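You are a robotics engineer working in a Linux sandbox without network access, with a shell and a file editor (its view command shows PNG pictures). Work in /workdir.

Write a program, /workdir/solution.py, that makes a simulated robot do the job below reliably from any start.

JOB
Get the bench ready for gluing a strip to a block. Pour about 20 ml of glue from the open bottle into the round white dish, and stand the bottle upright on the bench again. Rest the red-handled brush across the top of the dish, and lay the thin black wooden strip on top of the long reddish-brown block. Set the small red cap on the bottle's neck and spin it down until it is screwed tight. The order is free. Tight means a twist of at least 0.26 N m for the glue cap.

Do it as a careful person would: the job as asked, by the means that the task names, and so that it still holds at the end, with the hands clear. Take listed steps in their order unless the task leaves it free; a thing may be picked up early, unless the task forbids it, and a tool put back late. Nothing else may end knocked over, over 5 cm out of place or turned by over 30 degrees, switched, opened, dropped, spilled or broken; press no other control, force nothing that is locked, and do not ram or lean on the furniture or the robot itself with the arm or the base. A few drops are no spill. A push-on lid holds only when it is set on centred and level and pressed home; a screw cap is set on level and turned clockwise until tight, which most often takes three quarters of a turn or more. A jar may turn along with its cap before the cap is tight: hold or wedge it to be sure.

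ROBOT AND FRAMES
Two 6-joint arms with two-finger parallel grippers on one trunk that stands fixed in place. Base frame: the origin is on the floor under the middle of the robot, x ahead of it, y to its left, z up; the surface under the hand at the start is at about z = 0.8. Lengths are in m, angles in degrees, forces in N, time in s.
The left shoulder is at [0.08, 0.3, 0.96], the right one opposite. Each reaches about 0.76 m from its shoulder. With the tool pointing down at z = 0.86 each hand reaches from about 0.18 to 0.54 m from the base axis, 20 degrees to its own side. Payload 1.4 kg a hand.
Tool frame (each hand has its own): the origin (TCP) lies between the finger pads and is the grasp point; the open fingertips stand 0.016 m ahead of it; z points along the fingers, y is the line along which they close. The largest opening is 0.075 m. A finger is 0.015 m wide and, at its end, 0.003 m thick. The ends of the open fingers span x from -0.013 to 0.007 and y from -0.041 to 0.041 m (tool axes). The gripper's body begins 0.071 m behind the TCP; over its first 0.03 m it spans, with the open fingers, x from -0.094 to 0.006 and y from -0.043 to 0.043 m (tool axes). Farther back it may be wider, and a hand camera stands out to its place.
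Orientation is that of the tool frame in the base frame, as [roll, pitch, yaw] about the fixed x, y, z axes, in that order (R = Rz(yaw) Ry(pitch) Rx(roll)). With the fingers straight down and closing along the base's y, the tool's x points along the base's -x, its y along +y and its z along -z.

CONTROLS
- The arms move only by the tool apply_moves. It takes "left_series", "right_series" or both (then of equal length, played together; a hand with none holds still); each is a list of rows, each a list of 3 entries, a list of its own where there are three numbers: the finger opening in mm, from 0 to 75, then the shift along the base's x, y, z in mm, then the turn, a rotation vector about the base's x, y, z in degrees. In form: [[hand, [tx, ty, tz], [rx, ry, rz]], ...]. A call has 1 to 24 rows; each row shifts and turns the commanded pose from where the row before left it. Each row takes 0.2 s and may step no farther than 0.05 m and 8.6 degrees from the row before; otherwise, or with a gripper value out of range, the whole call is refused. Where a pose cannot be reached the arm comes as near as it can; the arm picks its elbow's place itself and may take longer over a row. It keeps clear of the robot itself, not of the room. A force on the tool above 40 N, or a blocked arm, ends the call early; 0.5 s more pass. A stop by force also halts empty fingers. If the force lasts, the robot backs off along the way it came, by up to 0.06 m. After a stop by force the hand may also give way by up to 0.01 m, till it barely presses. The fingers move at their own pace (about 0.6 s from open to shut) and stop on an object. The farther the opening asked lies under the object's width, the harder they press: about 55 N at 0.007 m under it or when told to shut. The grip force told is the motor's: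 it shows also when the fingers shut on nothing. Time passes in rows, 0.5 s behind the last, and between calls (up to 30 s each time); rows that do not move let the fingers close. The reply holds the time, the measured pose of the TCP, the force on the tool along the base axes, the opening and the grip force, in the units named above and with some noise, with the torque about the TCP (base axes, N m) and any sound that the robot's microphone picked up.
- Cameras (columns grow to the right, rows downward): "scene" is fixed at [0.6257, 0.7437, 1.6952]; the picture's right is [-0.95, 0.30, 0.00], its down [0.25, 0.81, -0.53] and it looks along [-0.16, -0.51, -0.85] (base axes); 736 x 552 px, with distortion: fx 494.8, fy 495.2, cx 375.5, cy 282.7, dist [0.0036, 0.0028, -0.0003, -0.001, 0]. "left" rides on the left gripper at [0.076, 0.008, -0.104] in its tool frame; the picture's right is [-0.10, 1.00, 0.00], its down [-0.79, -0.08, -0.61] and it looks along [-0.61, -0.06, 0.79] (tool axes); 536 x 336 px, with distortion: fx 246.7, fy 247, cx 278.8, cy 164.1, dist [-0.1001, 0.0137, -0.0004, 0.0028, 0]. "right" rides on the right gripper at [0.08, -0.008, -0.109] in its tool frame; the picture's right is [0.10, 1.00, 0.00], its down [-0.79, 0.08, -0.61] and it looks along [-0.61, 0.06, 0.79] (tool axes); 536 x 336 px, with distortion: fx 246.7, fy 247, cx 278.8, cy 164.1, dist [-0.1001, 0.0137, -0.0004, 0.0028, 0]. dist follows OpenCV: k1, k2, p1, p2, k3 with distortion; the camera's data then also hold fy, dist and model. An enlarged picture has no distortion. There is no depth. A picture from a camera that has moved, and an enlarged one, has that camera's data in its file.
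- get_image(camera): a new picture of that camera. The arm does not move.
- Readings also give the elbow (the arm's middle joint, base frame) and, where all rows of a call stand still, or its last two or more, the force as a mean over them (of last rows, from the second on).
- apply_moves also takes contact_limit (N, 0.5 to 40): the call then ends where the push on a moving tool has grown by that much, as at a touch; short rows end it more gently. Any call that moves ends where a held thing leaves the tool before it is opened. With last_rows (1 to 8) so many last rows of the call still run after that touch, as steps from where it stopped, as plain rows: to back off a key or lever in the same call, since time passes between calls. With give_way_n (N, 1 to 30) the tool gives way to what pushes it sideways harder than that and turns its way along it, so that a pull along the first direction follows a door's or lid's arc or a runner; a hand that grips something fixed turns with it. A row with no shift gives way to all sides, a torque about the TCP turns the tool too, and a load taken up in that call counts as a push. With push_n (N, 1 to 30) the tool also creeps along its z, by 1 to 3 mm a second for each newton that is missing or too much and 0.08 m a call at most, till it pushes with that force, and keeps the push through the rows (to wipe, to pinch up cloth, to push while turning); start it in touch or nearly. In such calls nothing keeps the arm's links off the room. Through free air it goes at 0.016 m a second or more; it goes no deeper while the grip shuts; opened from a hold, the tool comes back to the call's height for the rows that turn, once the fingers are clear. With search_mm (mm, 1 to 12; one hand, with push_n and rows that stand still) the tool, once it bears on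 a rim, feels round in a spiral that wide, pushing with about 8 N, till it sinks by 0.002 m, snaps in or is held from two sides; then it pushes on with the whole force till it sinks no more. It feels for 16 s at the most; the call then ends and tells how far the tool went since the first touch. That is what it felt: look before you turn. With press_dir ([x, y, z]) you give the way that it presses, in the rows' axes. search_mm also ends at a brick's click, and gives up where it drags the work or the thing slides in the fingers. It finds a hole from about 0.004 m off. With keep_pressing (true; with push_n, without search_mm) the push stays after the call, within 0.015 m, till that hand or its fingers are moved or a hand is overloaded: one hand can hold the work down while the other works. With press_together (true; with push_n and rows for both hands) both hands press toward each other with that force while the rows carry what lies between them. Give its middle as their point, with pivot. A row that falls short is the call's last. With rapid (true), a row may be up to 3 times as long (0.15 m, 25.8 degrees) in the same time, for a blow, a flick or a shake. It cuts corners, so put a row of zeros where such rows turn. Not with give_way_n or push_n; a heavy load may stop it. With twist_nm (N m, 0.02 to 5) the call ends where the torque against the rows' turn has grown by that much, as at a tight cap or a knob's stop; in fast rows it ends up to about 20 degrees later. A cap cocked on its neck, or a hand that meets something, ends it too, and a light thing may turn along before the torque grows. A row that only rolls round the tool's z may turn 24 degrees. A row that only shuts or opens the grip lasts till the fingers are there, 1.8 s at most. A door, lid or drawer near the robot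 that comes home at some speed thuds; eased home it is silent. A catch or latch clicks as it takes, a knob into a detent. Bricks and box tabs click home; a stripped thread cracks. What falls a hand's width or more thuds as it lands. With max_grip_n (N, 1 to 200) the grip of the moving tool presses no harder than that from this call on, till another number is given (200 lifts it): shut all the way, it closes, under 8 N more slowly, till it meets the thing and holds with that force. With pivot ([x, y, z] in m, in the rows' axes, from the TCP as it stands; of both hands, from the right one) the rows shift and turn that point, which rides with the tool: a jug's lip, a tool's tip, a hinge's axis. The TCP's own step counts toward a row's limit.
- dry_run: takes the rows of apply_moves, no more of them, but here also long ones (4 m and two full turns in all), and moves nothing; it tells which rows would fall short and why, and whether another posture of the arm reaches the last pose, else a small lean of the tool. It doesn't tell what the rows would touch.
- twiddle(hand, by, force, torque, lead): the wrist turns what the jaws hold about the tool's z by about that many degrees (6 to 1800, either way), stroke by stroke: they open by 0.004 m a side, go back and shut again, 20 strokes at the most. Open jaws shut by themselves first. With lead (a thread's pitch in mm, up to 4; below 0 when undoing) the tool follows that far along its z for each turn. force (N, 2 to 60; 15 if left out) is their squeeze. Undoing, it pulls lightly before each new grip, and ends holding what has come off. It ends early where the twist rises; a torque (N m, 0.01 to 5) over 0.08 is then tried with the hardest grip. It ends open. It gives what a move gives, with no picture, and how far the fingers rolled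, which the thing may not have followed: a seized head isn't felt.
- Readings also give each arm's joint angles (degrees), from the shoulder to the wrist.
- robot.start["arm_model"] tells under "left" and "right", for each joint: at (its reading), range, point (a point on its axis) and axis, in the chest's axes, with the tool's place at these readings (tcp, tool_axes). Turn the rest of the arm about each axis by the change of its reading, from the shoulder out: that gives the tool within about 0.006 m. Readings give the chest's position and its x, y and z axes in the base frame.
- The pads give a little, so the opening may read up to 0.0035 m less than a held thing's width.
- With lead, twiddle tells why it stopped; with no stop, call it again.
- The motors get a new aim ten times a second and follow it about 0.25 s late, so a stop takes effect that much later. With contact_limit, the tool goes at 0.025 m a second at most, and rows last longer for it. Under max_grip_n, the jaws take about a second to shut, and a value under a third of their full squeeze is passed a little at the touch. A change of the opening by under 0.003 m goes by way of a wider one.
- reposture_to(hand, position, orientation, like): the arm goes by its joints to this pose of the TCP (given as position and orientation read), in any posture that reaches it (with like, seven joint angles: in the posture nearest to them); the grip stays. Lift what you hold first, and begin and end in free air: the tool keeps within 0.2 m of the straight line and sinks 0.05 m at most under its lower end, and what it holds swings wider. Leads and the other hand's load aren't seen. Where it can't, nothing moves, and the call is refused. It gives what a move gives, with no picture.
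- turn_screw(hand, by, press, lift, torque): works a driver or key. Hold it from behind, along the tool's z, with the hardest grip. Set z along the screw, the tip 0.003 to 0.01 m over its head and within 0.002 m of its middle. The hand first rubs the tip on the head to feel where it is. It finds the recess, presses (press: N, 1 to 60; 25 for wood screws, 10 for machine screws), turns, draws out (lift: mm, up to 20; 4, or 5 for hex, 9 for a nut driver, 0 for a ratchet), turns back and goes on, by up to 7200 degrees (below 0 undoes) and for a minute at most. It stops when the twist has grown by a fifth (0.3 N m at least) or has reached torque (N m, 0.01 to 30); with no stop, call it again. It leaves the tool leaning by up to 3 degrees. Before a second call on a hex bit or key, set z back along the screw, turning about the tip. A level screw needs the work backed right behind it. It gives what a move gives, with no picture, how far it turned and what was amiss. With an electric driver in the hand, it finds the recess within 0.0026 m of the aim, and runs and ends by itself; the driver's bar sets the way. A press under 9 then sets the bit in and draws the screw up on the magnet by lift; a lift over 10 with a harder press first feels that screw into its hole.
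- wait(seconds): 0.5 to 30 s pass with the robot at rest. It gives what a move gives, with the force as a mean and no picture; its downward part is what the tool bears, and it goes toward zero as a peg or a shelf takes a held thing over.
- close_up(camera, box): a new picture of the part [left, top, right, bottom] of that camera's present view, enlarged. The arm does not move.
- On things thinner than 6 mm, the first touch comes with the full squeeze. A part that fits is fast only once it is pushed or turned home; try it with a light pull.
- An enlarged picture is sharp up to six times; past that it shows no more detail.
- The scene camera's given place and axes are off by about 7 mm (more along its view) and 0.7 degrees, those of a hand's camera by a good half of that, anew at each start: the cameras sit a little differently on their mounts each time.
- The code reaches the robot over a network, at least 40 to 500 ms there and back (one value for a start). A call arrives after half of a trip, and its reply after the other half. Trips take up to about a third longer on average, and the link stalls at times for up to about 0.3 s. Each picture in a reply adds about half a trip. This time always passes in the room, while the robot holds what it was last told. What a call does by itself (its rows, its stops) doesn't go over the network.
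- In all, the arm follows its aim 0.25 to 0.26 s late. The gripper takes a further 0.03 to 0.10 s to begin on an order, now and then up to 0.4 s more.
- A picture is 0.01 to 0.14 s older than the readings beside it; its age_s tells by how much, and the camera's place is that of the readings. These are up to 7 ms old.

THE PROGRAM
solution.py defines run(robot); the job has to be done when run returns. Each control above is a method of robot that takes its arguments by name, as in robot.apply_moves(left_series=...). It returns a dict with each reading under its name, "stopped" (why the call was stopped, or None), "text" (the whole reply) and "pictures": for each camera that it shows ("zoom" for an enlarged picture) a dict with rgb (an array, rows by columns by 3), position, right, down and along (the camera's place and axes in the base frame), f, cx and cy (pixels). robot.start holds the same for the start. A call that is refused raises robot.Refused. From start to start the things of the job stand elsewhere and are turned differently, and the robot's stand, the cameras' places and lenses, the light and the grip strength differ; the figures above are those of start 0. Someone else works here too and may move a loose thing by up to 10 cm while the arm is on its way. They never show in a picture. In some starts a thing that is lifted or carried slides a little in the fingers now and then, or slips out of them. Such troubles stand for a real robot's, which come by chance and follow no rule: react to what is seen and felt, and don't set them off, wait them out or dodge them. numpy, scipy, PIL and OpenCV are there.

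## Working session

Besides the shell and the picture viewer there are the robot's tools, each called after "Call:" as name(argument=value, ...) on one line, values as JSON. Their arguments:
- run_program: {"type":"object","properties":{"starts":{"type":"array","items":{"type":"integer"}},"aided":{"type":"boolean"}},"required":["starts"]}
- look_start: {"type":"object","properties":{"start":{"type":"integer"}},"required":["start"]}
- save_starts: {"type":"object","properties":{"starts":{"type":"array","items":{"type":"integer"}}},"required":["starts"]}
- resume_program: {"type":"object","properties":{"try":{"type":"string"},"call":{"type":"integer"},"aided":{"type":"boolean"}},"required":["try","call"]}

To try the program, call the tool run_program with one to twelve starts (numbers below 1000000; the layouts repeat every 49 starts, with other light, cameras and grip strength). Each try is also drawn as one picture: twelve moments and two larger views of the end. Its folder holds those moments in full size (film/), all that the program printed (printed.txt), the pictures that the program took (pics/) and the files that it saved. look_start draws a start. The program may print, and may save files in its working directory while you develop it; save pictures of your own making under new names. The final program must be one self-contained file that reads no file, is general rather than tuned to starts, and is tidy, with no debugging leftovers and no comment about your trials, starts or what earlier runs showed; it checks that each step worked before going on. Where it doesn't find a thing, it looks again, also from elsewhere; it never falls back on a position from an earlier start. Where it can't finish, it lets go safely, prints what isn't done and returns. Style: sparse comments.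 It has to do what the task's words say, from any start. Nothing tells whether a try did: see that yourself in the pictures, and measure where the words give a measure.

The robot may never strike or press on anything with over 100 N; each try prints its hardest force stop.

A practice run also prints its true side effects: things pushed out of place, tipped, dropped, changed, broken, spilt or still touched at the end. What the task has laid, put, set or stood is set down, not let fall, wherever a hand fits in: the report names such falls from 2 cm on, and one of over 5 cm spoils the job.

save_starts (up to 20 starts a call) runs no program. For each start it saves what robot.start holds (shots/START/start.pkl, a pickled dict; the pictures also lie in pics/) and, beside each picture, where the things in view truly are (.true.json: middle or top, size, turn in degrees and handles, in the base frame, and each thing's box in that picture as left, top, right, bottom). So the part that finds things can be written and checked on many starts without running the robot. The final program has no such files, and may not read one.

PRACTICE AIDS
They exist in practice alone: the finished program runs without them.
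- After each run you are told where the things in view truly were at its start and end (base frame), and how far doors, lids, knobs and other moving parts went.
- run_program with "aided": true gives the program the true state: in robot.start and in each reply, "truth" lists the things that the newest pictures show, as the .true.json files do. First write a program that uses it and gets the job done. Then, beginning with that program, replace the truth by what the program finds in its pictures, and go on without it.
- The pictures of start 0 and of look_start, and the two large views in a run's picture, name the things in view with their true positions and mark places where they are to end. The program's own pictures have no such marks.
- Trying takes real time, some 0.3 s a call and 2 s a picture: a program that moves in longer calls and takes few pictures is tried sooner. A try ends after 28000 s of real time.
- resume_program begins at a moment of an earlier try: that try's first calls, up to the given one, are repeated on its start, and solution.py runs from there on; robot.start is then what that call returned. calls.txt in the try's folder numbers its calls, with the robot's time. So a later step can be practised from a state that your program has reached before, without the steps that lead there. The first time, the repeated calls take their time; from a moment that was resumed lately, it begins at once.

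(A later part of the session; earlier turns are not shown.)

```bash
cd /workdir; cat src/e_rig.py
```

```text
# ---------------------------------------------------------------- moving

PARK = np.array([15, -45, 118, 55, 0, 0]) * DEG
SURVEY = np.array([[6, 11, 105, 30, 20, -92], [2, 23, 77, 74, -2, -61], [-17, 19, 84, 60, -26, -17],
                   [-10, 25, 74, 61, 14, 29], [-18, 25, 75, 73, -14, 60]]) * DEG


def mirrored(hand, q):
    return q * np.array([SIDE[hand], 1, 1, 1, SIDE[hand], SIDE[hand]])


def joint_path(a, b):
    return np.linspace(a, b, int(abs(b - a).max() / (1.5 * DEG)) + 2)


def pace(hand, path, speed):
    """Postures one row apart, in runs short enough for one call that each ease in and out."""
    T = fk(hand, path)
    distance, angle = gap(T[:-1], T[1:])
    cost = np.max([distance / 0.034, angle / (6 * DEG), abs(np.diff(path, axis=0)).max(1) / (7 * DEG)], 0)
    at = np.r_[0, np.cumsum(cost / speed + 1e-9)]
    calls = int(at[-1] / 20) + 1
    count = int(np.ceil(at[-1] / calls + 0.7))
    share = np.cumsum([min(k + 1, count - k, 2) for k in range(count)], dtype=float)
    return [np.array([np.interp((k + share / share[-1]) * at[-1] / calls, at, joint) for joint in path.T]).T
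            for k in range(calls)]


class Arm:
    """One arm: its readings, what has been learnt about their errors, and what it holds."""

    def __init__(self, hand, start):
        self.hand = hand
        self.offset, self.base, self.drift = np.zeros(6), np.zeros(3), np.eye(4)
        self.sag = np.zeros(6)
        self.aim = read_pose(start, hand)
        self.mount = inv(self.aim) @ camera_pose(start["pictures"][hand])
        self.opening = 0.075
        self.held = self.hold = self.first_hold = self.hold_bias = None
        self.update(start)

    def update(self, reply):
        self.reading = read_joints(reply, self.hand)
        self.width = reply[self.hand + "_gripper_width"]
        self.moment = np.array(reply[self.hand + "_moment"])
        self.follow()

    def follow(self):
        if self.held:
            self.held.T = self.T @ self.hold

    @property
    def q(self):
        return self.reading + self.offset

    @property
    def T(self):
        return self.tool(self.q)

    def tool(self, q):
        return shifted(fk(self.hand, q), self.base) @ self.drift

    def drift_to(self, T):
        """The drift with which the present readings would mean this pose."""
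        return inv(shifted(fk(self.hand, self.q), self.base)) @ T

    def posture(self, T):
        return ik(self.hand, shifted(T @ inv(self.drift), -self.base))

    def line(self, A, B):
        distance, angle = gap(A, B)
        return self.posture(blend(A, B, np.linspace(0, 1, int(max(distance / 0.008, angle / (2 * DEG))) + 2)))

    def levelled(self, q):
        """The nearest posture with the wrist in the same place in which the load leans by less than 50 degrees."""
        T = self.tool(q)
        wrist = carry(T, -TOOL)[0]
        R = spin(box(*[np.arange(-900, 901, 100)] * 2, [0])) @ T[:3, :3]
        near = self.posture(pose(R, wrist + R @ TOOL))
        good = (lean(R @ self.hold[:3, :3]) < 50 * DEG) & (slack(near) > 2 * DEG)
        return near[np.argmin(np.linalg.norm(near - q, axis=1) + 9 * ~good)]

    def friction(self, q):
        reach = np.linalg.norm((links(self.hand, q)[3] - arm_base(self.hand))[:2])
        return np.array([0.15, np.interp(reach, [0.36, 0.52], [0.45, 0.8]), 0.33, 0.2, 0.26, 0.16]) * DEG

    def row(self, T):
        shift, twist = T[:3, 3] - self.aim[:3, 3], rotvec(T[:3, :3] @ self.aim[:3, :3].T)
        share = 1 / max(1, np.linalg.norm(shift) / 0.049, np.linalg.norm(twist) / (8.5 * DEG))
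        self.aim = pose(spin(twist * share) @ self.aim[:3, :3], self.aim[:3, 3] + shift * share)
        return [self.opening * 1000, (shift * share * 1000).tolist(), (twist * share / DEG).tolist()]

    def rows(self, postures):
        """Rows through the postures; each joint is led a little to overcome its friction."""
        last, way, rows = self.q, np.zeros(6), []
        for q in postures:
            way, last = np.clip(way + (q - last) / (0.12 * DEG), -1, 1), q
            rows.append(self.row(fk(self.hand, q - self.offset + self.sag + self.friction(q) * way)))
        return rows

    def learn(self, wanted):
        short = wanted - self.q
        self.sag = np.clip(self.sag + short - 0.5 * np.clip(short, -0.4 * DEG, 0.4 * DEG), -5 * DEG, 5 * DEG)

    def lose_aim(self):
        self.aim = fk(self.hand, self.reading + self.sag)

    def still(self, count):
        return [[self.opening * 1000, [0, 0, 0], [0, 0, 0]] for _ in range(count)]

    def spheres(self, q=None, opening=None):
        q = self.q if q is None else q
        hand = gripper_spheres(max(self.width, self.opening) if opening is None else opening, self.mount[:3, 3])
        centres, radii = link_spheres(self.hand, q)
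        return np.concatenate([carry(self.tool(q), hand[:, :3]), centres + self.base], -2), np.r_[hand[:, 3], radii]


class Rig:
    """Both arms in the room: free space, routes and moves."""

    def __init__(self, robot):
        self.robot = robot
        self.arms = {hand: Arm(hand, robot.start) for hand in SIDE}
        self.things = make_things()
        self.low = self.high = None
        self.random = np.random.default_rng(0)

    def other(self, arm):
        return self.arms["left" if arm.hand == "right" else "right"]

    def call(self, name, **arguments):
        reply = getattr(self.robot, name)(**arguments)
        for arm in self.arms.values():
            arm.update(reply)
        return reply

    def play(self, paths, speed=1.0, rest=0, touching=False):
        """Follow one path of postures for each arm."""
        runs = {arm: pace(arm.hand, path, speed) for arm, path in paths.items()}
        for k in range(max(map(len, runs.values()))):
            rows = {arm: arm.rows(run[k]) for arm, run in runs.items() if k < len(run)}
            count = min(max(map(len, rows.values())) + rest * all(k + 1 >= len(run) for run in runs.values()), 24)
            stopped = self.call("apply_moves", **{
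                arm.hand + "_series": series + arm.still(count - len(series)) for arm, series in rows.items()})["stopped"]
            for arm in rows:
                if stopped:
                    arm.lose_aim()
                elif not touching:
                    arm.learn(runs[arm][k][-1])
            if stopped:
                self.call("wait", seconds=0.7)
                raise Trouble(f"a move was stopped: {stopped}")

    def slide(self, arm, T, speed=0.6, rest=0, touching=False):
        path = arm.line(arm.T, T)
        if slack(path).min() < min(slack(arm.q), 0) - 2 * DEG:
            raise Trouble("a straight move leaves the arm's reach")
        self.play({arm: path}, speed, rest, touching)

    def settle(self, arm, T, within=0.0015, tries=5):
        for _ in range(tries):
            distance, angle = gap(arm.T, T)
            if distance < within and angle < within * 10:
                break
            self.slide(arm, T, 0.5, rest=1)

    def fingers(self, arm, opening, **options):
        arm.opening = opening
        return self.call("apply_moves", **{arm.hand + "_series": arm.still(2)}, **options)

    def clearance(self, arm, q, opening=None, load=None, ignore=(), partner=True):
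        """Room above the bench and room to everything else, for each posture.

        Fingertips and load are meant to come near the bench and count as 5 mm higher.
        """
        centres, radii = arm.spheres(q, opening)
        allowance = 0.005 * (np.arange(len(radii)) < 24)
        thing, hold = load or (arm.held, arm.hold)
        if thing:
            skin = thing.skin[::len(thing.skin) // 60 + 1]
            centres = np.concatenate([centres, carry(arm.tool(q) @ hold, skin)], 1)
            radii, allowance = np.r_[radii, np.zeros(len(skin))], np.r_[allowance, np.full(len(skin), 0.005)]
        x, y, z = np.moveaxis(centres, -1, 0)
        walls = np.minimum(self.high[0] - x, np.maximum(y - self.low[1] + 0.04, z - 1.08) - 0.01)
        body = np.minimum(np.maximum(np.maximum(x - 0.16, abs(y) - 0.42), z - 0.9), np.hypot(x + 0.06, y) - 0.06)
        room = np.minimum(walls, np.where(radii > 0.044, 1, body)) - radii
        sizes = np.broadcast_to(radii, room.shape)
        low = np.nonzero(z - radii < BENCH + 0.17)
        points = centres[low]
        for other in self.things.values():
            if other.T is not None and other is not thing and other not in ignore:
                near = (abs(points - other.place) < other.size.max() + 0.06).all(1)
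                where = low[0][near], low[1][near]
                room[where] = np.minimum(room[where], other.distance(points[near]) - sizes[where])
        if partner is not False:
            theirs, their_radii = self.other(arm).spheres(partner if np.ndim(partner) else None)
            near = np.nonzero(((centres > theirs.min(0) - 0.13) & (centres < theirs.max(0) + 0.13)).all(-1))
            if len(near[0]):
                apart = (cdist(centres[near], theirs) - their_radii).min(1)
                room[near] = np.minimum(room[near], apart - sizes[near] - 0.004)
        return (z - radii + allowance).min(1) - BENCH, np.minimum(room.min(1), 0.05)

    def passable(self, arm, path, margin, ignore=()):
        if slack(path).min() < min(1.5 * DEG, slack(path[0]), slack(path[-1])) - 0.5 * DEG:
            return False
        T = arm.tool(path)
        if arm.held and arm.held.name == "bottle":
            tilt = lean(T @ arm.hold)
            if tilt.max() > max(tilt[0], tilt[-1], 56 * DEG) + 2 * DEG:
                return False
        distance, angle = gap(T[:-1], T[1:])
        run = np.r_[0, np.cumsum(distance + 0.05 * angle)]
        for room, need in zip(self.clearance(arm, path, ignore=ignore), (0.02, margin)):
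            if (room < np.minimum(need, np.minimum(room[0] + 0.15 * run, room[-1] + 0.15 * (run[-1] - run))) - 0.002).any():
                return False
        return True

    def routes(self, arm, goal):
        """Paths to a posture, the short and low ones first."""
        start = arm.q
        A, B = arm.tool(start), arm.tool(goal)
        yield joint_path(start, goal)
        yield arm.line(A, B)
        for height, back in [(0.85, 0), (0.875, 0), (0.91, 0), (0.91, 0.05), (0.96, 0), (0.96, 0.06), (1.02, 0.04)]:
            ends = []
            for T in (A, B):
                inward = unit((arm_base(arm.hand) - T[:3, 3]) * [1, 1, 0])
                ends.append(arm.line(T, shifted(T, UP * max(height - T[2, 3], 0) + back * inward)))
            yield np.vstack([ends[0], joint_path(ends[0][-1], ends[1][-1]), ends[1][::-1]])
            yield np.vstack([ends[0], arm.line(arm.tool(ends[0][-1]), arm.tool(ends[1][-1])), ends[1][::-1]])
            if arm.held and arm.held.name == "bottle":
                stops = [ends[0][-1], *map(arm.levelled, np.linspace(ends[0][-1], ends[1][-1], 5)[1:-1]), ends[1][-1]]
                yield np.vstack([ends[0], *map(joint_path, stops, stops[1:]), ends[1][::-1]])
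        for k in range(200):
            vias = []
            for T in (A, B):
                R = rz(self.random.normal(0, 0.3)) @ T[:3, :3]
                vias.append(arm.posture(pose(R, T[:3, 3] + self.random.normal([-0.03, 0, 0.06], 0.03 + k / 4000))))
            if self.random.random() < 0.3:
                vias.insert(1, mirrored(arm.hand, SURVEY[2] + self.random.normal(0, 0.25, 6)))
            if slack(np.array(vias)).min() > 2 * DEG:
                stops = [start] + vias + [goal]
                yield np.vstack(list(map(joint_path, stops, stops[1:])))

    def travel(self, arm, goal, speed=1.0, rest=1, ignore=()):
        """Go to a pose or a posture by a free route."""
        goal = arm.posture(goal) if goal.shape == (4, 4) else goal
        for margin in (0.022, 0.008):
            for path in self.routes(arm, goal):
                if self.passable(arm, path, margin, ignore):
                    return self.play({arm: path}, speed if margin > 0.01 else min(speed, 0.5), rest)
        raise Trouble(f"no free route for the {arm.hand} arm")

    def park(self, arm):
        goal = mirrored(arm.hand, PARK)
        if abs(arm.q - goal).max() > 8 * DEG:
            self.travel(arm, goal, rest=0)
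            arm.drift = np.eye(4)
```

```bash
cd /workdir; cat src/f_eyes.py
```

```text
# ---------------------------------------------------------------- seeing

FINGER_ENDS = np.array([TIP * [1, side, 1] + [0, side * 0.0375, 0] for side in (-1, 1)])


class Eyes:
    """The cameras: their calibration, and keeping track of where the things are."""

    def __init__(self, rig):
        self.rig, self.map = rig, BenchMap()
        picture = rig.robot.start["pictures"]["scene"]
        self.overview = View(picture, camera_pose(picture))
        self.scene_error, self.calibrated = np.eye(4), False
        self.axes = {}

    def mask(self, view, own=None, alone=False):
        """Hide what the arms cover."""
        hidden = np.zeros(view.shape, np.uint8)
        pad = 0.004 if self.calibrated else 0.03
        for arm in [own] if alone else self.rig.arms.values():
            parts = gripper_parts(arm.width)
            if arm is own:
                tool = view.T @ inv(arm.mount)
                hidden |= grow(fill(view.shape, [view.project(carry(tool, part)) for part in parts]), 1.5 * view.f[0] / 250)
                continue
            parts = [part for part in (carry(arm.T, part) for part in parts) if view.depth(part).min() > 0.02]
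            hidden |= grow(fill(view.shape, [view.project(part) for part in parts]),
                           min(pad * view.scale(arm.T[:3, 3]), 0.03 * view.f[0]))
            for centre, radius in zip(*arm.spheres()):
                uv = view.project(centre)
                if radius and view.depth(centre) > 0.05 and abs(uv).max() < 3000:
                    cv2.circle(hidden, tuple(int(x) for x in uv), int((radius + pad) * view.scale(centre)), 1, -1)
        view.hidden = hidden > 0
        return view

    def scene(self, box=None):
        """A picture from the fixed camera, or an enlarged part of it."""
        if box is None:
            picture = self.rig.robot.get_image(camera="scene")["pictures"]["scene"]
        else:
            picture = self.rig.robot.close_up(camera="scene", box=[int(x) for x in box])["pictures"]["zoom"]
        return self.mask(View(picture, self.scene_error @ camera_pose(picture), self.overview.cork))

    def look(self, arm):
        """A picture from the hand; the cork in it tells where the hand really is."""
        picture = self.rig.robot.get_image(camera=arm.hand)["pictures"][arm.hand]
        view = self.mask(View(picture, arm.T @ arm.mount), arm)
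        self.axes[arm.hand] = camera_pose(picture)[:3, :3]
        if self.calibrated:
            clear = self.screened(view)
            if self.map.locate(clear, 8) or self.map.locate(clear, 24):
                drift = arm.drift_to(clear.T @ inv(arm.mount))
                distance, angle = gap(drift, np.eye(4))
                if distance < 0.012 and angle < 3 * DEG:
                    arm.drift, view.T, view.located = drift, clear.T, True
                    arm.follow()
                    self.map.add(clear, 0.3)
        return view

    def steer_by(self, arm, thing, within):
        """Correct the hand's pose by a thing just ahead of it whose place is known; False if it is not seen that near."""
        view = self.mask(self.look(arm), arm, alone=True)
        T, edged = thing.refine([view], lambda x: shifted(thing.T, x), [within / 4] * 3, (0.6 * within, 0.004, 0.002, 0.001))
        seen = edged > 0.45 and gap(thing.T, T)[0] < within
        if seen:
            arm.drift = arm.drift_to(shifted(arm.T, thing.place - T[:3, 3]))
        return seen

    def zoom(self, arm, view, points):
        """An enlarged picture around some points from the hand that took the view."""
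        picture = self.rig.robot.close_up(camera=arm.hand, box=view.frame(points))["pictures"]["zoom"]
        T = arm.T @ arm.mount @ pose(self.axes[arm.hand].T @ camera_pose(picture)[:3, :3])
        return self.mask(View(picture, T, view.cork), arm)

    def around(self, thing, reach=130):
        """An enlarged picture of a thing's surroundings from the fixed camera."""
        return self.scene(self.overview.frame(thing.place + box([-reach, reach], [-reach, reach], [0, 60])))

    def tiles(self):
        """Enlarged pictures from the fixed camera that together cover the arms' workplace."""
        x, y = mesh(np.linspace(0.25, 0.78, 24), np.linspace(-0.52, 0.6, 48))
        uv = self.overview.project(np.c_[x, y, np.full(len(x), BENCH)])
        uv = uv[self.overview.inside(uv)]
        size = np.array(self.overview.shape[::-1])
        step = size / np.clip(1150 / self.overview.scale(np.array([0.5, 0, BENCH])), 2, 3.6)
        views = []
        while len(uv) > 15:
            corners = np.clip(uv[::3, None] - step * [[0, 0], [0, 1], [1, 0], [1, 1]], 0, size - step).reshape(-1, 2)
            covered = (abs(uv - (corners + step / 2)[:, None]) <= step / 2 + 0.1).all(-1)
            best = np.argmax(covered @ (1 + np.linalg.norm(uv - uv.mean(0), axis=1) ** 3))
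            views.append(self.scene(np.r_[corners[best], corners[best] + step]))
            uv = uv[~covered[best]]
        return views

    def calibrate(self, shots):
        """Fit the fixed camera's error, the arms' errors and the hand cameras' mounts to the cork seen."""
        arms, scene, start = list(self.rig.arms.values()), self.overview.T, self.rig.robot.start
        mounts, tips = [arm.mount for arm in arms], []
        for arm in arms:
            lens = View(start["pictures"][arm.hand], arm.mount)
            found = find_fingertips([view for owner, _, view, _ in shots if owner is arm], lens.project(FINGER_ENDS))
            tips.append(None if found is None else lens.rays(found)[:, :2])
        per_arm = np.r_[np.array([0.5, 0.35, 0.5, 2, 2, 2.5]) * DEG, 0.003, 0.003, 0.007, [0.5 * DEG] * 3, [0.002] * 3]
        spread = np.r_[0.007, 0.007, 0.014, [0.6 * DEG] * 3, per_arm, per_arm, [0.13 * DEG] * 6 * len(shots)]
        homes = [read_joints(start, arm.hand) for arm in arms]

        def errors_of(x, k):
            """Joint offsets, the shift that leaves the first reading nearly true, and the camera's mount."""
            own, hand = x[6 + 15 * k:][:15], arms[k].hand
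            return own[:6], own[12:] + (fk(hand, homes[k]) - fk(hand, homes[k] + own[:6]))[:3, 3], mounts[k] @ nudge(own[6:12])

        def cameras(x):
            known = [errors_of(x, k) for k in range(2)]
            for (arm, reading, _, _), play in zip(shots, x[36:].reshape(-1, 6)):
                offset, base, mount = known[arms.index(arm)]
                yield shifted(fk(arm.hand, reading + offset + play), base) @ mount

        def misfit(x):
            errors, fixed = [np.zeros(1)], scene @ nudge(x[:6])
            for T, (_, _, _, found) in zip(cameras(x), shots):
                if found:
                    rays, points = (a[::len(a) // 25 + 1] for a in found)
                    there = on_plane(fixed, (points - scene[:3, 3]) @ scene[:3, :3])
                    errors.append((on_plane(T, rays) - there)[:, :2].ravel() / 0.0003)
            for k, seen in enumerate(tips):
                if seen is not None:
                    local = carry(inv(errors_of(x, k)[2]), FINGER_ENDS)
                    errors.append((local[:, :2] / local[:, 2:] - seen).ravel() / 0.0015)
            return np.concatenate(errors)

        x = solve(misfit, spread)
        self.overview.T = scene @ nudge(x[:6])
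        self.scene_error, self.calibrated = self.overview.T @ inv(scene), True
        for T, (_, _, view, _) in zip(cameras(x), shots):
            view.T = T
        for k, arm in enumerate(arms):
            arm.offset, arm.base, arm.mount = errors_of(x, k)

    def survey(self):
        """Map the bench, learn the errors of the cameras and the arms, and find the things."""
        rig, arms = self.rig, list(self.rig.arms.values())
        lifts = {arm: arm.line(arm.T, shifted(arm.T, 0.1 * UP)) for arm in arms}
        rig.play({arm: np.vstack([lift, joint_path(lift[-1], mirrored(arm.hand, PARK))]) for arm, lift in lifts.items()})
        tiles = self.tiles()
        for view in tiles:
            self.map.add(view, 2.0)
        shots = []
        for q in SURVEY:
            rig.play({arm: joint_path(arm.q, mirrored(arm.hand, q)) for arm in arms}, rest=2)
            for arm in arms:
                view = self.look(arm)
                shots.append((arm, arm.reading, view, self.map.locate(view, 60)))
        self.calibrate(shots)
        self.map = BenchMap()
        for view in tiles:
            view.T = self.scene_error @ view.T
            self.map.add(view, 2.0)
        for pair in zip(shots[::2], shots[1::2]):
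            for arm, reading, _, _ in pair:
                arm.reading = reading
            for arm, _, view, _ in pair:
                self.mask(view, arm)
        views = sorted((view for _, _, view, _ in shots), key=lambda view: not view.located)
        for view in views:
            if not view.located:
                self.map.locate(view, 8)
            self.map.add(view, 0.45)
        self.outline_bench(tiles + views)
        for thing in rig.things.values():
            self.seek(thing, tiles + views)

    def outline_bench(self, views):
        """The corners of the stretch of cork that the views show."""
        x, y = np.arange(0.1, 1.05, 0.005), np.arange(-0.85, 0.95, 0.005)
        points = np.stack([*np.meshgrid(x, y, indexing="ij"), np.full((len(x), len(y)), BENCH)], -1)
        cork, seen = np.zeros(points.shape[:2]), np.zeros(points.shape[:2])
        for view in views:
            uv, away = view.project(points), unit(points - view.T[:3, 3])
            weight = view.shows(uv) * (away @ view.T[:3, 2] > 0.5) * away[..., 2] ** 2
            cork, seen = cork + weight * sample(view.colour("cork"), uv), seen + weight
        vote = np.where(seen > 0.05, np.where(cork > 0.5 * seen, 1.0, -1.0), 0)
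        spans = [np.s_[40:120], np.s_[110:250]]
        for axis in (0, 1, 0, 1):
            total = np.r_[0, np.cumsum(np.moveaxis(vote, axis, 0)[:, spans[1 - axis]].sum(1) - 0.5)]
            gain = np.triu(total[None] - total[:, None])
            spans[axis] = slice(*np.unravel_index(np.argmax(gain), gain.shape))
        self.rig.low = np.array([x[spans[0].start], y[spans[1].start]])
        self.rig.high = np.array([x[spans[0].stop - 1], y[spans[1].stop - 1]])

    def screened(self, view, thing=None):
        """The view without the things that could cover this one or be mistaken for it."""
        covers, larger = [np.zeros(view.shape, bool)], True
        for other in self.rig.things.values():
            larger &= other is not thing
            if other.known and other is not thing and (thing is None or other is not thing.support):
                if larger or other.place[2] > BENCH + 0.01:
                    covers.append(other.silhouette(view))
        return view.without(grow(np.any(covers, 0), 2))

    def ground(self, view, support=None):
        """Where the view shows what may lie around a thing: cork, its support, or the drop at the front."""
        height, width = view.shape
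        v, u = mesh(np.arange(0, height, 4) + 1.5, np.arange(0, width, 4) + 1.5)
        beyond = on_plane(view.T, view.rays(np.c_[u, v]))[:, 0] < self.rig.low[0] + 0.012
        beyond = cv2.resize(0.85 * beyond.reshape(-(-height // 4), -1).astype(np.float32), (width, height))
        return np.max([view.colour("cork"), beyond] + ([view.colour(support.parts[0][0])] if support else []), 0)

    def seek(self, thing, views, within=None):
        """Find a thing on its support or else on the bench, if need be within some way of its last place."""
        low, high = self.rig.low + (-0.004 if thing.name == "strip" else 0.015), self.rig.high - [0.025, 0]
        if within and thing.T is not None:
            low, high = np.maximum(low, thing.place[:2] - within), np.minimum(high, thing.place[:2] + within)
        support = thing.support
        if support:
            reach = support.size[0] / 2
            if self.search(thing, views, support.place[:2] - reach, support.place[:2] + reach):
                return True
        thing.support = None
        if self.search(thing, views, low, high):
            return True
        thing.support = support
        return False

    def search(self, thing, views, low, high):
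        """Find a thing between two corners, checked in all the views that show that place."""
        views = [self.screened(view, thing) for view in views]
        grounds = [self.ground(view, thing.support) for view in views]
        hits = [hit for view, ground in zip(views, grounds) if (hit := thing.find(view, low, high, thing.level, ground))]
        tried, best = [], (0.38 if thing.name == "felt" else 0.45, None)
        for T, merit in sorted(hits, key=lambda hit: -hit[1]):
            if len(tried) < 4 and all(gap(T, other)[0] > 0.008 for other in tried):
                tried.append(T)
                showing = [k for k, view in enumerate(views) if thing.score(view, T[None])[1][0] > 0.45]
                if len(showing) > 1:
                    T, edged = thing.fit_flat([views[k] for k in showing], T, (0.004, 0.002, 0.001))
                    fit = np.mean([thing.score(views[k], T[None], grounds[k])[0] for k in showing])
                    merit = edged * np.sqrt(fit) * len(showing) ** 0.15
                elif T[0, 3] < self.rig.low[0] + 0.012:
                    merit *= 0.6
                if merit > best[0] and (T[:2, 3] > low - 0.004).all() and (T[:2, 3] < high + 0.01).all():
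                    best = merit, T
        for view in views:
            view.maps.clear()
        if best[1] is not None:
            thing.T, thing.lost = best[1], False
        return best[1] is not None

    def confirm(self, thing, views):
        """Refit a thing where it is thought to be: its pose and how outline, colours and cover agree, or None."""
        views = [self.screened(view, thing) for view in views if 0.03 < view.depth(thing.place) < view.f[0] / 400]
        views = [view for view in views if thing.score(view, thing.T[None])[1][0] > 0.4]
        if not views:
            return None
        T, edged = thing.fit_flat(views, thing.T, spread=0.005)
        return T, edged, *np.mean([(thing.score(view, T[None])[0][0], thing.bare(view, T)) for view in views], 0)

    def review(self, views, focus=None):
        """Check the things in sight and look for those that have left their place; True if the focus is seen."""
        seen, held = False, [arm.held for arm in self.rig.arms.values()]
        for thing in self.rig.things.values():
            if thing.T is None or thing in held:
                continue
            steep = [view for view in views if thing is focus or unit(view.T[:3, 3] - thing.place)[2] > 0.4]
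            found = self.confirm(thing, steep)
            if found is None:
                continue
            T, edged, fit, bare = found
            thing.lost = bare > (0.55 if thing.name in ("felt", "bottle") else 0.2) or edged + fit < 0.6
            if thing.lost:
                self.seek(thing, views + [self.around(thing)], 0.16)
            elif edged > 0.45 and thing is focus or edged > 0.6 and (gap(thing.T, T)[0] > 0.008 or focus and thing is focus.support):
                thing.T = T
            seen |= thing is focus and not thing.lost
        return seen

    def vantages(self, arm, point, distances, steepness):
        """Postures whose camera faces a point, and what each costs."""
        azimuth, down, roll, distance = mesh(np.arange(0, 360, 12) * DEG, np.array(steepness) * DEG, np.arange(-120, 121, 20) * DEG, distances)
        R = pointing(azimuth, np.pi / 2 - down)
        q = arm.posture(pose(R @ rz(roll + np.pi / 2) @ rx(-10 * DEG), point - distance[:, None] * R[:, :, 2]) @ inv(arm.mount))
        q = q[slack(q) > 5 * DEG]
        if not len(q):
            return q, np.zeros(0)
        floor, room = self.rig.clearance(arm, q, partner=mirrored(self.rig.other(arm).hand, PARK))
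        cost = ramp(slack(q), 25 * DEG, 0) ** 2 + ramp(floor, 0.12, 0.02) ** 2 + ramp(room, 0.05, 0.01) ** 2 + 0.1 * abs(q - arm.q).max(1)
        free = (floor > 0.04) & (room > 0.02)
        return q[free], cost[free]

    def hunt(self, thing):
        """Look for a missing thing from the fixed camera, then from above its last place, then from everywhere."""
        rig = self.rig
        if thing.known:
            return
        for arm in rig.arms.values():
            rig.park(arm)
        views = self.tiles()
        self.review(views)
        if thing.known or self.seek(thing, views, 0.25):
            return
        stops = [(arm, mirrored(arm.hand, q)) for arm in rig.arms.values() for q in SURVEY]
        for arm in rig.arms.values() if thing.T is not None else []:
            q, cost = self.vantages(arm, thing.place, [0.3], (50, 65, 80))
            stops = [(arm, q[k]) for k in np.argsort(cost)[:1]] + stops
        for arm, q in stops:
            rig.park(rig.other(arm))
            rig.travel(arm, q, rest=2)
            views = [self.look(arm)]
            self.review(views)
            if thing.known or self.seek(thing, views + [self.scene()]):
                return
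        raise Trouble(f"the {thing.name} is not to be seen")

    def glue_in(self, dish, view):
        """Millilitres in the dish, from how far the glue reaches along its floor and up its far wall."""
        view = self.screened(view, dish)
        T, edged = dish.fit_flat([view], dish.T, (0.005, 0.002, 0.001))
        along = np.arange(-25, 26, 0.2)
        radius, height = 29 + np.minimum(along, 0) + 0.04 * np.maximum(along - 8, -8), 7 + np.maximum(along, 0)
        away = T[:3, 3] - view.T[:3, 3]
        angle = np.arctan2(away[1], away[0]) + np.linspace(-75, 75, 51)[:, None] * DEG
        uv = view.project(T[:3, 3] + np.stack([radius * np.cos(angle), radius * np.sin(angle), height + 0 * angle], -1) / 1000)
        yellow = sample(view.tone[..., 1], uv)[view.shows(uv).all(1)]
        if edged < 0.5 or len(yellow) < 8:
            raise Trouble("the dish is not in sight")
        yellow -= np.median(yellow[:, along > 19])
        floor = np.median(yellow[:, along < -3])
        border = 0.53 * floor if floor > 0.13 else 0.13
        reach = np.median(along[np.argmax(np.cumsum(yellow - border, 1), 1)])
        return np.interp(reach, [-25, -16, -10, -5, 2, 7.6, 25], [0, 0.4, 2.5, 5, 8.5, 13, 59])

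    def in_hand(self, arm, view, guess):
        """Where the held thing appears in the tool's frame, and how well its outline was seen."""
        thing, T = arm.held, arm.T
        spread = np.array([0.004, 0.001, 0.004, 0.015, 0.15, 0.015, 0.004])
        if thing.name == "cap":
            spread[:6] = 0.0003, 0.0003, 0.0003, 0.005, 0.015, 0.005

        def fit(start, reaches):
            fitted, edged = thing.refine([view], lambda x: T @ nudge(x[:6]) @ start @ pose(p=x[6] * UP), spread, reaches)
            return inv(T) @ fitted, edged

        best = fit(guess, (0.0015, 0.001))
        margin = best[1] + 0.12
        for slid in np.arange(0, min(thing.size[2] * 0.6, 0.035), 0.006) if best[1] < 0.8 else []:
            hold, edged = fit(guess @ pose(p=-slid * UP), (0.005, 0.003, 0.002, 0.001))
            if edged > max(margin, best[1]) and (inv(guess) @ hold)[2, 3] < 0.003:
                best = hold, edged
        return best
```

```bash
cd /workdir; cat dev/x20.py; echo ----; cat dev/x18.py; echo ----; cat dev/xc.py | head -120; echo ----; cat dev/build.sh; ls -d */ | head; ls tries 2>/dev/null | tail -15
```

```text
def run(robot):
    import sys
    job=resume_job(robot,'/workdir/runs/046_start54/state_%d_rest_brush.pkl'%CALL); rig,eyes=job.rig,job.eyes; arm=rig.arms['left']; b=job.brush
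    rig.park(rig.arms["right"])
    for k,steep in enumerate((85,50)):
        q,cost=eyes.vantages(arm,b.place,[0.2],(steep,))
        if steep<80: cost=cost+3*abs((arm.tool(q)@arm.mount)[:,:3,2]@b.T[:3,0])
        rig.travel(arm,q[np.argmin(cost)],rest=2); v=eyes.look(arm); eyes.review([v],b)
        keep(f'z{k}_brush',v=eyes.zoom(arm,v,carry(b.T,b.skin*1.1)),T=b.T)
    print(rig.robot.truth['brush'])
CALL=265
----
def run(robot):
    job=start(robot); guarded(job,job.work)
----
def capsetup(robot,path):
    global rig,eyes,tap,job,H,L,R,b,c,at,rep,pic
    spies(); rig,eyes=load_state(robot,path); tap=rig.robot; job=Job(rig,eyes); H=job.hands
    L,R=rig.arms['left'],rig.arms['right']; b,c=job.bottle,job.cap
    def at(a,h): return b.T@pose(rz(a),h*UP)@inv(L.hold)
    def rep(tag,look=True):
        r=tap.last
        if look: eyes.look(L)
        tb,tc=tap.truth['bottle'],tap.truth['cap']; T=L.T@L.hold
        print(tag,tap.count,((T[:3,3]-b.place)*1000).round(1),round(heading(T)/DEG),'F',r.get('left_mean force',r['left_ft_force']),'M',r['left_moment'],'w',L.width,'cap',tc['centre'],tc['yaw'],tc['tilt'],'b',tb['centre'],tb['yaw'],tb['tilt'],extra(r)[:3] if r.get('stopped') or 'ound' in r['text'] else '')
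    def pic(n):
        v=eyes.look(L); keep(n,v=v,z=eyes.zoom(L,v,np.vstack([ring(b.T,30,(70,114)),ring(c.T,16,(0,24))])),b=b.T,c=c.T)
def jac(hand,q):
    T=fk(hand,q); D=fk(hand,q+1e-5*np.eye(6))
    return np.c_[D[:,:3,3]-T[:3,3],rotvec(D[:,:3,:3]@T[:3,:3].T)]/1e-5
def more_spies():
    def glue(s,r,dish,view):
        b=s.rig.things['bottle']; say(s.rig,'  glue',f'{r:.1f} tilt {lean(b.T)/DEG:.1f}',err(s.rig,b)); keep('glue',z=view,d=dish.T,b=b.T)
    spy(Eyes,'glue_in',glue)
    spy(Eyes,'steer_by',lambda s,r,arm,th,w: say(s.rig,'  steer',r,(arm.drift[:3,3]*1000).round(1),'cap',[s.rig.robot.truth.get('cap',{}).get(k) for k in('yaw','tilt','foot_top_z')],'bottle yaw',s.rig.robot.truth.get('bottle',{}).get('yaw')))
    for name in ('lay_strip','pour','set_cap','tighten','rest_brush'):
        def wrapit(name,f):
            def g(s):
                save_state(s.rig,s.eyes,f'{s.rig.robot.count}_{name}',s,quiet=True); say(s.rig,'BEGIN',name)
                try: f(s)
                except Trouble as e: say(s.rig,'FAILED',name,e); raise
                say(s.rig,'END',name)
            g.__name__=name; return g
        setattr(Job,name,wrapit(name,getattr(Job,name)))
    play=Rig.play
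    def p(s,paths,speed=1.,rest=0,touching=False):
        play(s,paths,speed,rest,touching)
        if touching and speed==.4 and rest==2:
            t=list(paths)[0]; say(s,'  twist',round((t.moment[2]-s.other(t).moment[2])/2,2),t.moment[2],'w',t.width)
    Rig.play=p
def verdict(job,lacks):
    say(job.rig,'LACKS',lacks); print('lacks',lacks,'poured',round(job.poured,1),'cpu',round(time.process_time()),'wall',round(sum(v[1] for v in job.rig.robot.wall.values())))
def resume_job(robot,path):
    spies(); more_spies(); rig,eyes=load_state(robot,path); job=Job(rig,eyes); vars(job).update(rig.saved); return job
class Abort(BaseException): pass
def watchdog(limit=1100,fails=4):
    note=Tap.note
    def n(s,r):
        note(s,r); b=s.truth.get('bottle')
        if s.t>limit: raise Abort('too long')
        if b and b.get('tilt',0)>60 and b['centre'][2]<.835: raise Abort('bottle down')
    Tap.note=n
    clear=Job.clear_hands; count=[0]
    def c(s):
        count[0]+=1
        if count[0]>fails+1: raise Abort('too many failures')
        return clear(s)
    Job.clear_hands=c
def cap_spies():
    slide=Rig.slide
    def sl(s,arm,T,speed=.6,rest=0,touching=False):
        was=arm.T; cap=arm.held and arm.held.name=='cap' and touching and speed==.12 and T[2,3]>.87
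        if cap:
            b,c=s.things['bottle'],s.things['cap']; tb,tc=s.robot.truth['bottle'],s.robot.truth['cap']
            A=np.array([unit(arm.T[:3,0]*[1,1,0]),unit(arm.T[:3,1]*[1,1,0])])
            if c.place[2]>.9135: say(s,'  peck true',(A@(np.array(tc['centre'])-tb['centre'])*1000).round(1),'belief',(A@(carry(c.T,c.size*UP/2)[0]-b.place)*1000).round(1),'z',round(tc['foot_top_z'][0]*1000-914),round(c.place[2]*1000-914,1),'tilt',tc['tilt'],tb['tilt'])
        slide(s,arm,T,speed,rest,touching)
        if cap: say(s,'    step',round(c.place[2]*1000-914,1),'lag',round((arm.T-T)[2,3]*1000,1),'btilt',s.robot.truth['bottle']['tilt'],s.robot.truth['cap']['tilt'])
    Rig.slide=sl
def guarded(job,f):
    try: verdict(job,f())
    except (Abort,Trouble) as e: print('ABORT',e); say(job.rig,'ABORT',e)
def only(*names):
    und=Job.undone
    Job.undone=lambda s:[(l,f) for l,f in und(s) if f.__name__ in names]
def start(robot,limit=1100,fails=4):
    spies(); more_spies(); cap_spies(); watchdog(limit,fails); tap=Tap(robot); rig=Rig(tap); eyes=Eyes(rig); job=Job(rig,eyes)
    eyes.survey(); say(rig,'survey',' | '.join(n+' '+err(rig,t) for n,t in rig.things.items())); return job
----
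#!/bin/bash
# build.sh [experiment]: solution.py = src parts (+ dev tools + experiment)
cd /workdir
if [ -z "$1" ]; then cat src/[a-z]_*.py > solution.py; else cat src/[a-y]_*.py dev/tools.py dev/xc.py dev/$1.py > solution.py; fi
python -m py_compile solution.py
__pycache__/
dev/
pics/
runs/
shots/
src/
start0/
```

```bash
cd /workdir; ls runs | tail -40; cat dev/cs.sh dev/ev.sh dev/lg.sh; grep -n "def resume_job\|def load_state\|def save_state" -A14 dev/tools.py | head -70
```

```text
044_start72
044_start73
044_start74
044_start75
044_start76
044_start77
044_start78
044_start79
044_start80
044_start81
044_start82
044_start83
045_start83
046_start11
046_start124
046_start128
046_start13
046_start132
046_start50
046_start54
046_start84
046_start85
046_start86
046_start87
046_start88
047_start50
048_start11
049_start11
050_start11
051_start11
052_start103
052_start11
052_start54
052_start60
052_start85
052_start88
053_start54
054_start54
055_start54
056_start54
#!/bin/bash
# cs.sh run : cap summary
cd /workdir/runs
for d in $1_start*; do echo -n "$d: "; awk '
$3=="grasp"&&$5=="cap"{printf "grip %s %s ", $4,$7}
$3=="step"{if($4+0>-12 && $6+0>4)printf "x"; if($4+0<-12&&($6+0>4||$4+0<-18.5)&&!ok){printf "ok(%s) ",$4; ok=1}}
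$3=="steer"{if($4!="True")printf " NOSTEER"; if(n)printf "|"}
$3=="twist"{n++; printf " %d",$4*100}
$3=="FAILED"||$3=="ABORT"{$2="";printf " <%s>",substr($0,1,90)}
$3=="LACKS"{printf " %s %s",$2,$4}' $d/log.txt; echo; done
#!/bin/bash
# ev.sh run : unusual events
cd /workdir/runs; for d in $1_start*; do echo -n "${d#*start}: "; grep -E "seek|grasp.*False|hunted|pulled|FAILED|not located" $d/log.txt | sed 's/  */ /g; s/\[ /[/g; s/ lean.*//; s/ [0-9]*s\]//' | awk '/not located/{n++; next}{printf "%s; ",$0} END{print "unlocated",n}' | cut -c1-${W:-420}; done
#!/bin/bash
# lg.sh run from to [pattern]
awk -v a=$2 -v b=$3 '{n=substr($1,2)+0; if(n>=a&&n<=b) print}' /workdir/runs/$1/log.txt | grep -v hunted | grep -E "${4:-.}" | sed 's/  */ /g; s/\[ /[/g' | cut -c1-${W:-130} | head -${N:-45}
30:def save_state(rig,eyes,name,job=None,quiet=False):
31-    d=dict(count=rig.robot.count,truth=rig.robot.truth,low=rig.low,high=rig.high,
32-      arms={h:{k:(v.name if isinstance(v,Thing) else v) for k,v in vars(a).items()} for h,a in rig.arms.items()},
33-      things={n:{k:(v.name if isinstance(v,Thing) else v) for k,v in vars(t).items() if k not in('parts','probes','seed','fence','skin','ring','size')} for n,t in rig.things.items()},
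34-      grain=eyes.map.grain.astype(np.float16),known=eyes.map.known,scene_error=eyes.scene_error,oT=eyes.overview.T,start=rig.robot.start,axes=eyes.axes,job={k:v for k,v in vars(job).items() if isinstance(v,(int,float,bool,str,set,list,np.ndarray,np.bool_))} if job else {})
35-    pickle.dump(d,open(f'state_{name}.pkl','wb')); quiet or print('state',name,'call',rig.robot.count,'t',rig.robot.t)
36:def load_state(robot,path):
37-    d=pickle.load(open(path,'rb')); tap=Tap(robot,d['count']); tap.truth={**d['truth'],**tap.truth}; tap.start=d['start']
38-    rig=Rig(tap); eyes=Eyes(rig); rig.low,rig.high=(d['low'],d['high']) if 'low' in d else (np.array([d['wall']-.58,d['edge']]),np.array([d['wall'],d['edge']+1.24]))
39-    for n,t in d['things'].items(): vars(rig.things[n]).update(t); rig.things[n].support=rig.things.get(t.get('support'))
40-    for h,a in d['arms'].items():
41-        vars(rig.arms[h]).update(a); rig.arms[h].held=rig.things[a['held']] if a['held'] else None
42-    eyes.map.grain=d['grain'].astype(np.float32); eyes.map.known=d['known']; eyes.scene_error=d['scene_error']; eyes.overview.T=d['oT']; eyes.calibrated=True; eyes.axes=d.get('axes',{}); rig.saved=d.get('job',{})
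43-    return rig,eyes
44-def keep(name,**k):
45-    pickle.dump({a:(dict(rgb=v.rgb,f=v.f,c=v.c,dist=v.dist,T=v.T,cork=v.cork,hidden=np.packbits(v.hidden)) if isinstance(v,View) else v) for a,v in k.items()},open(name+'.pkl','wb'))
46-def pour_poses(lip,psi,sigma,theta):
47-    R=rz(psi)@ry(theta); return pose(R@rz(sigma),lip-(R@np.array([.011,0,.114])))
48-def ring(T,r,z): return carry(T,lathe((r,z[0]),(r,z[1])))
49-def extra(r): return [l for l in r['text'].split('\n') if not l.startswith(('left_','right_','chest','time_s','left joints','right joints'))]
50-def err(rig,th,T=None):
```

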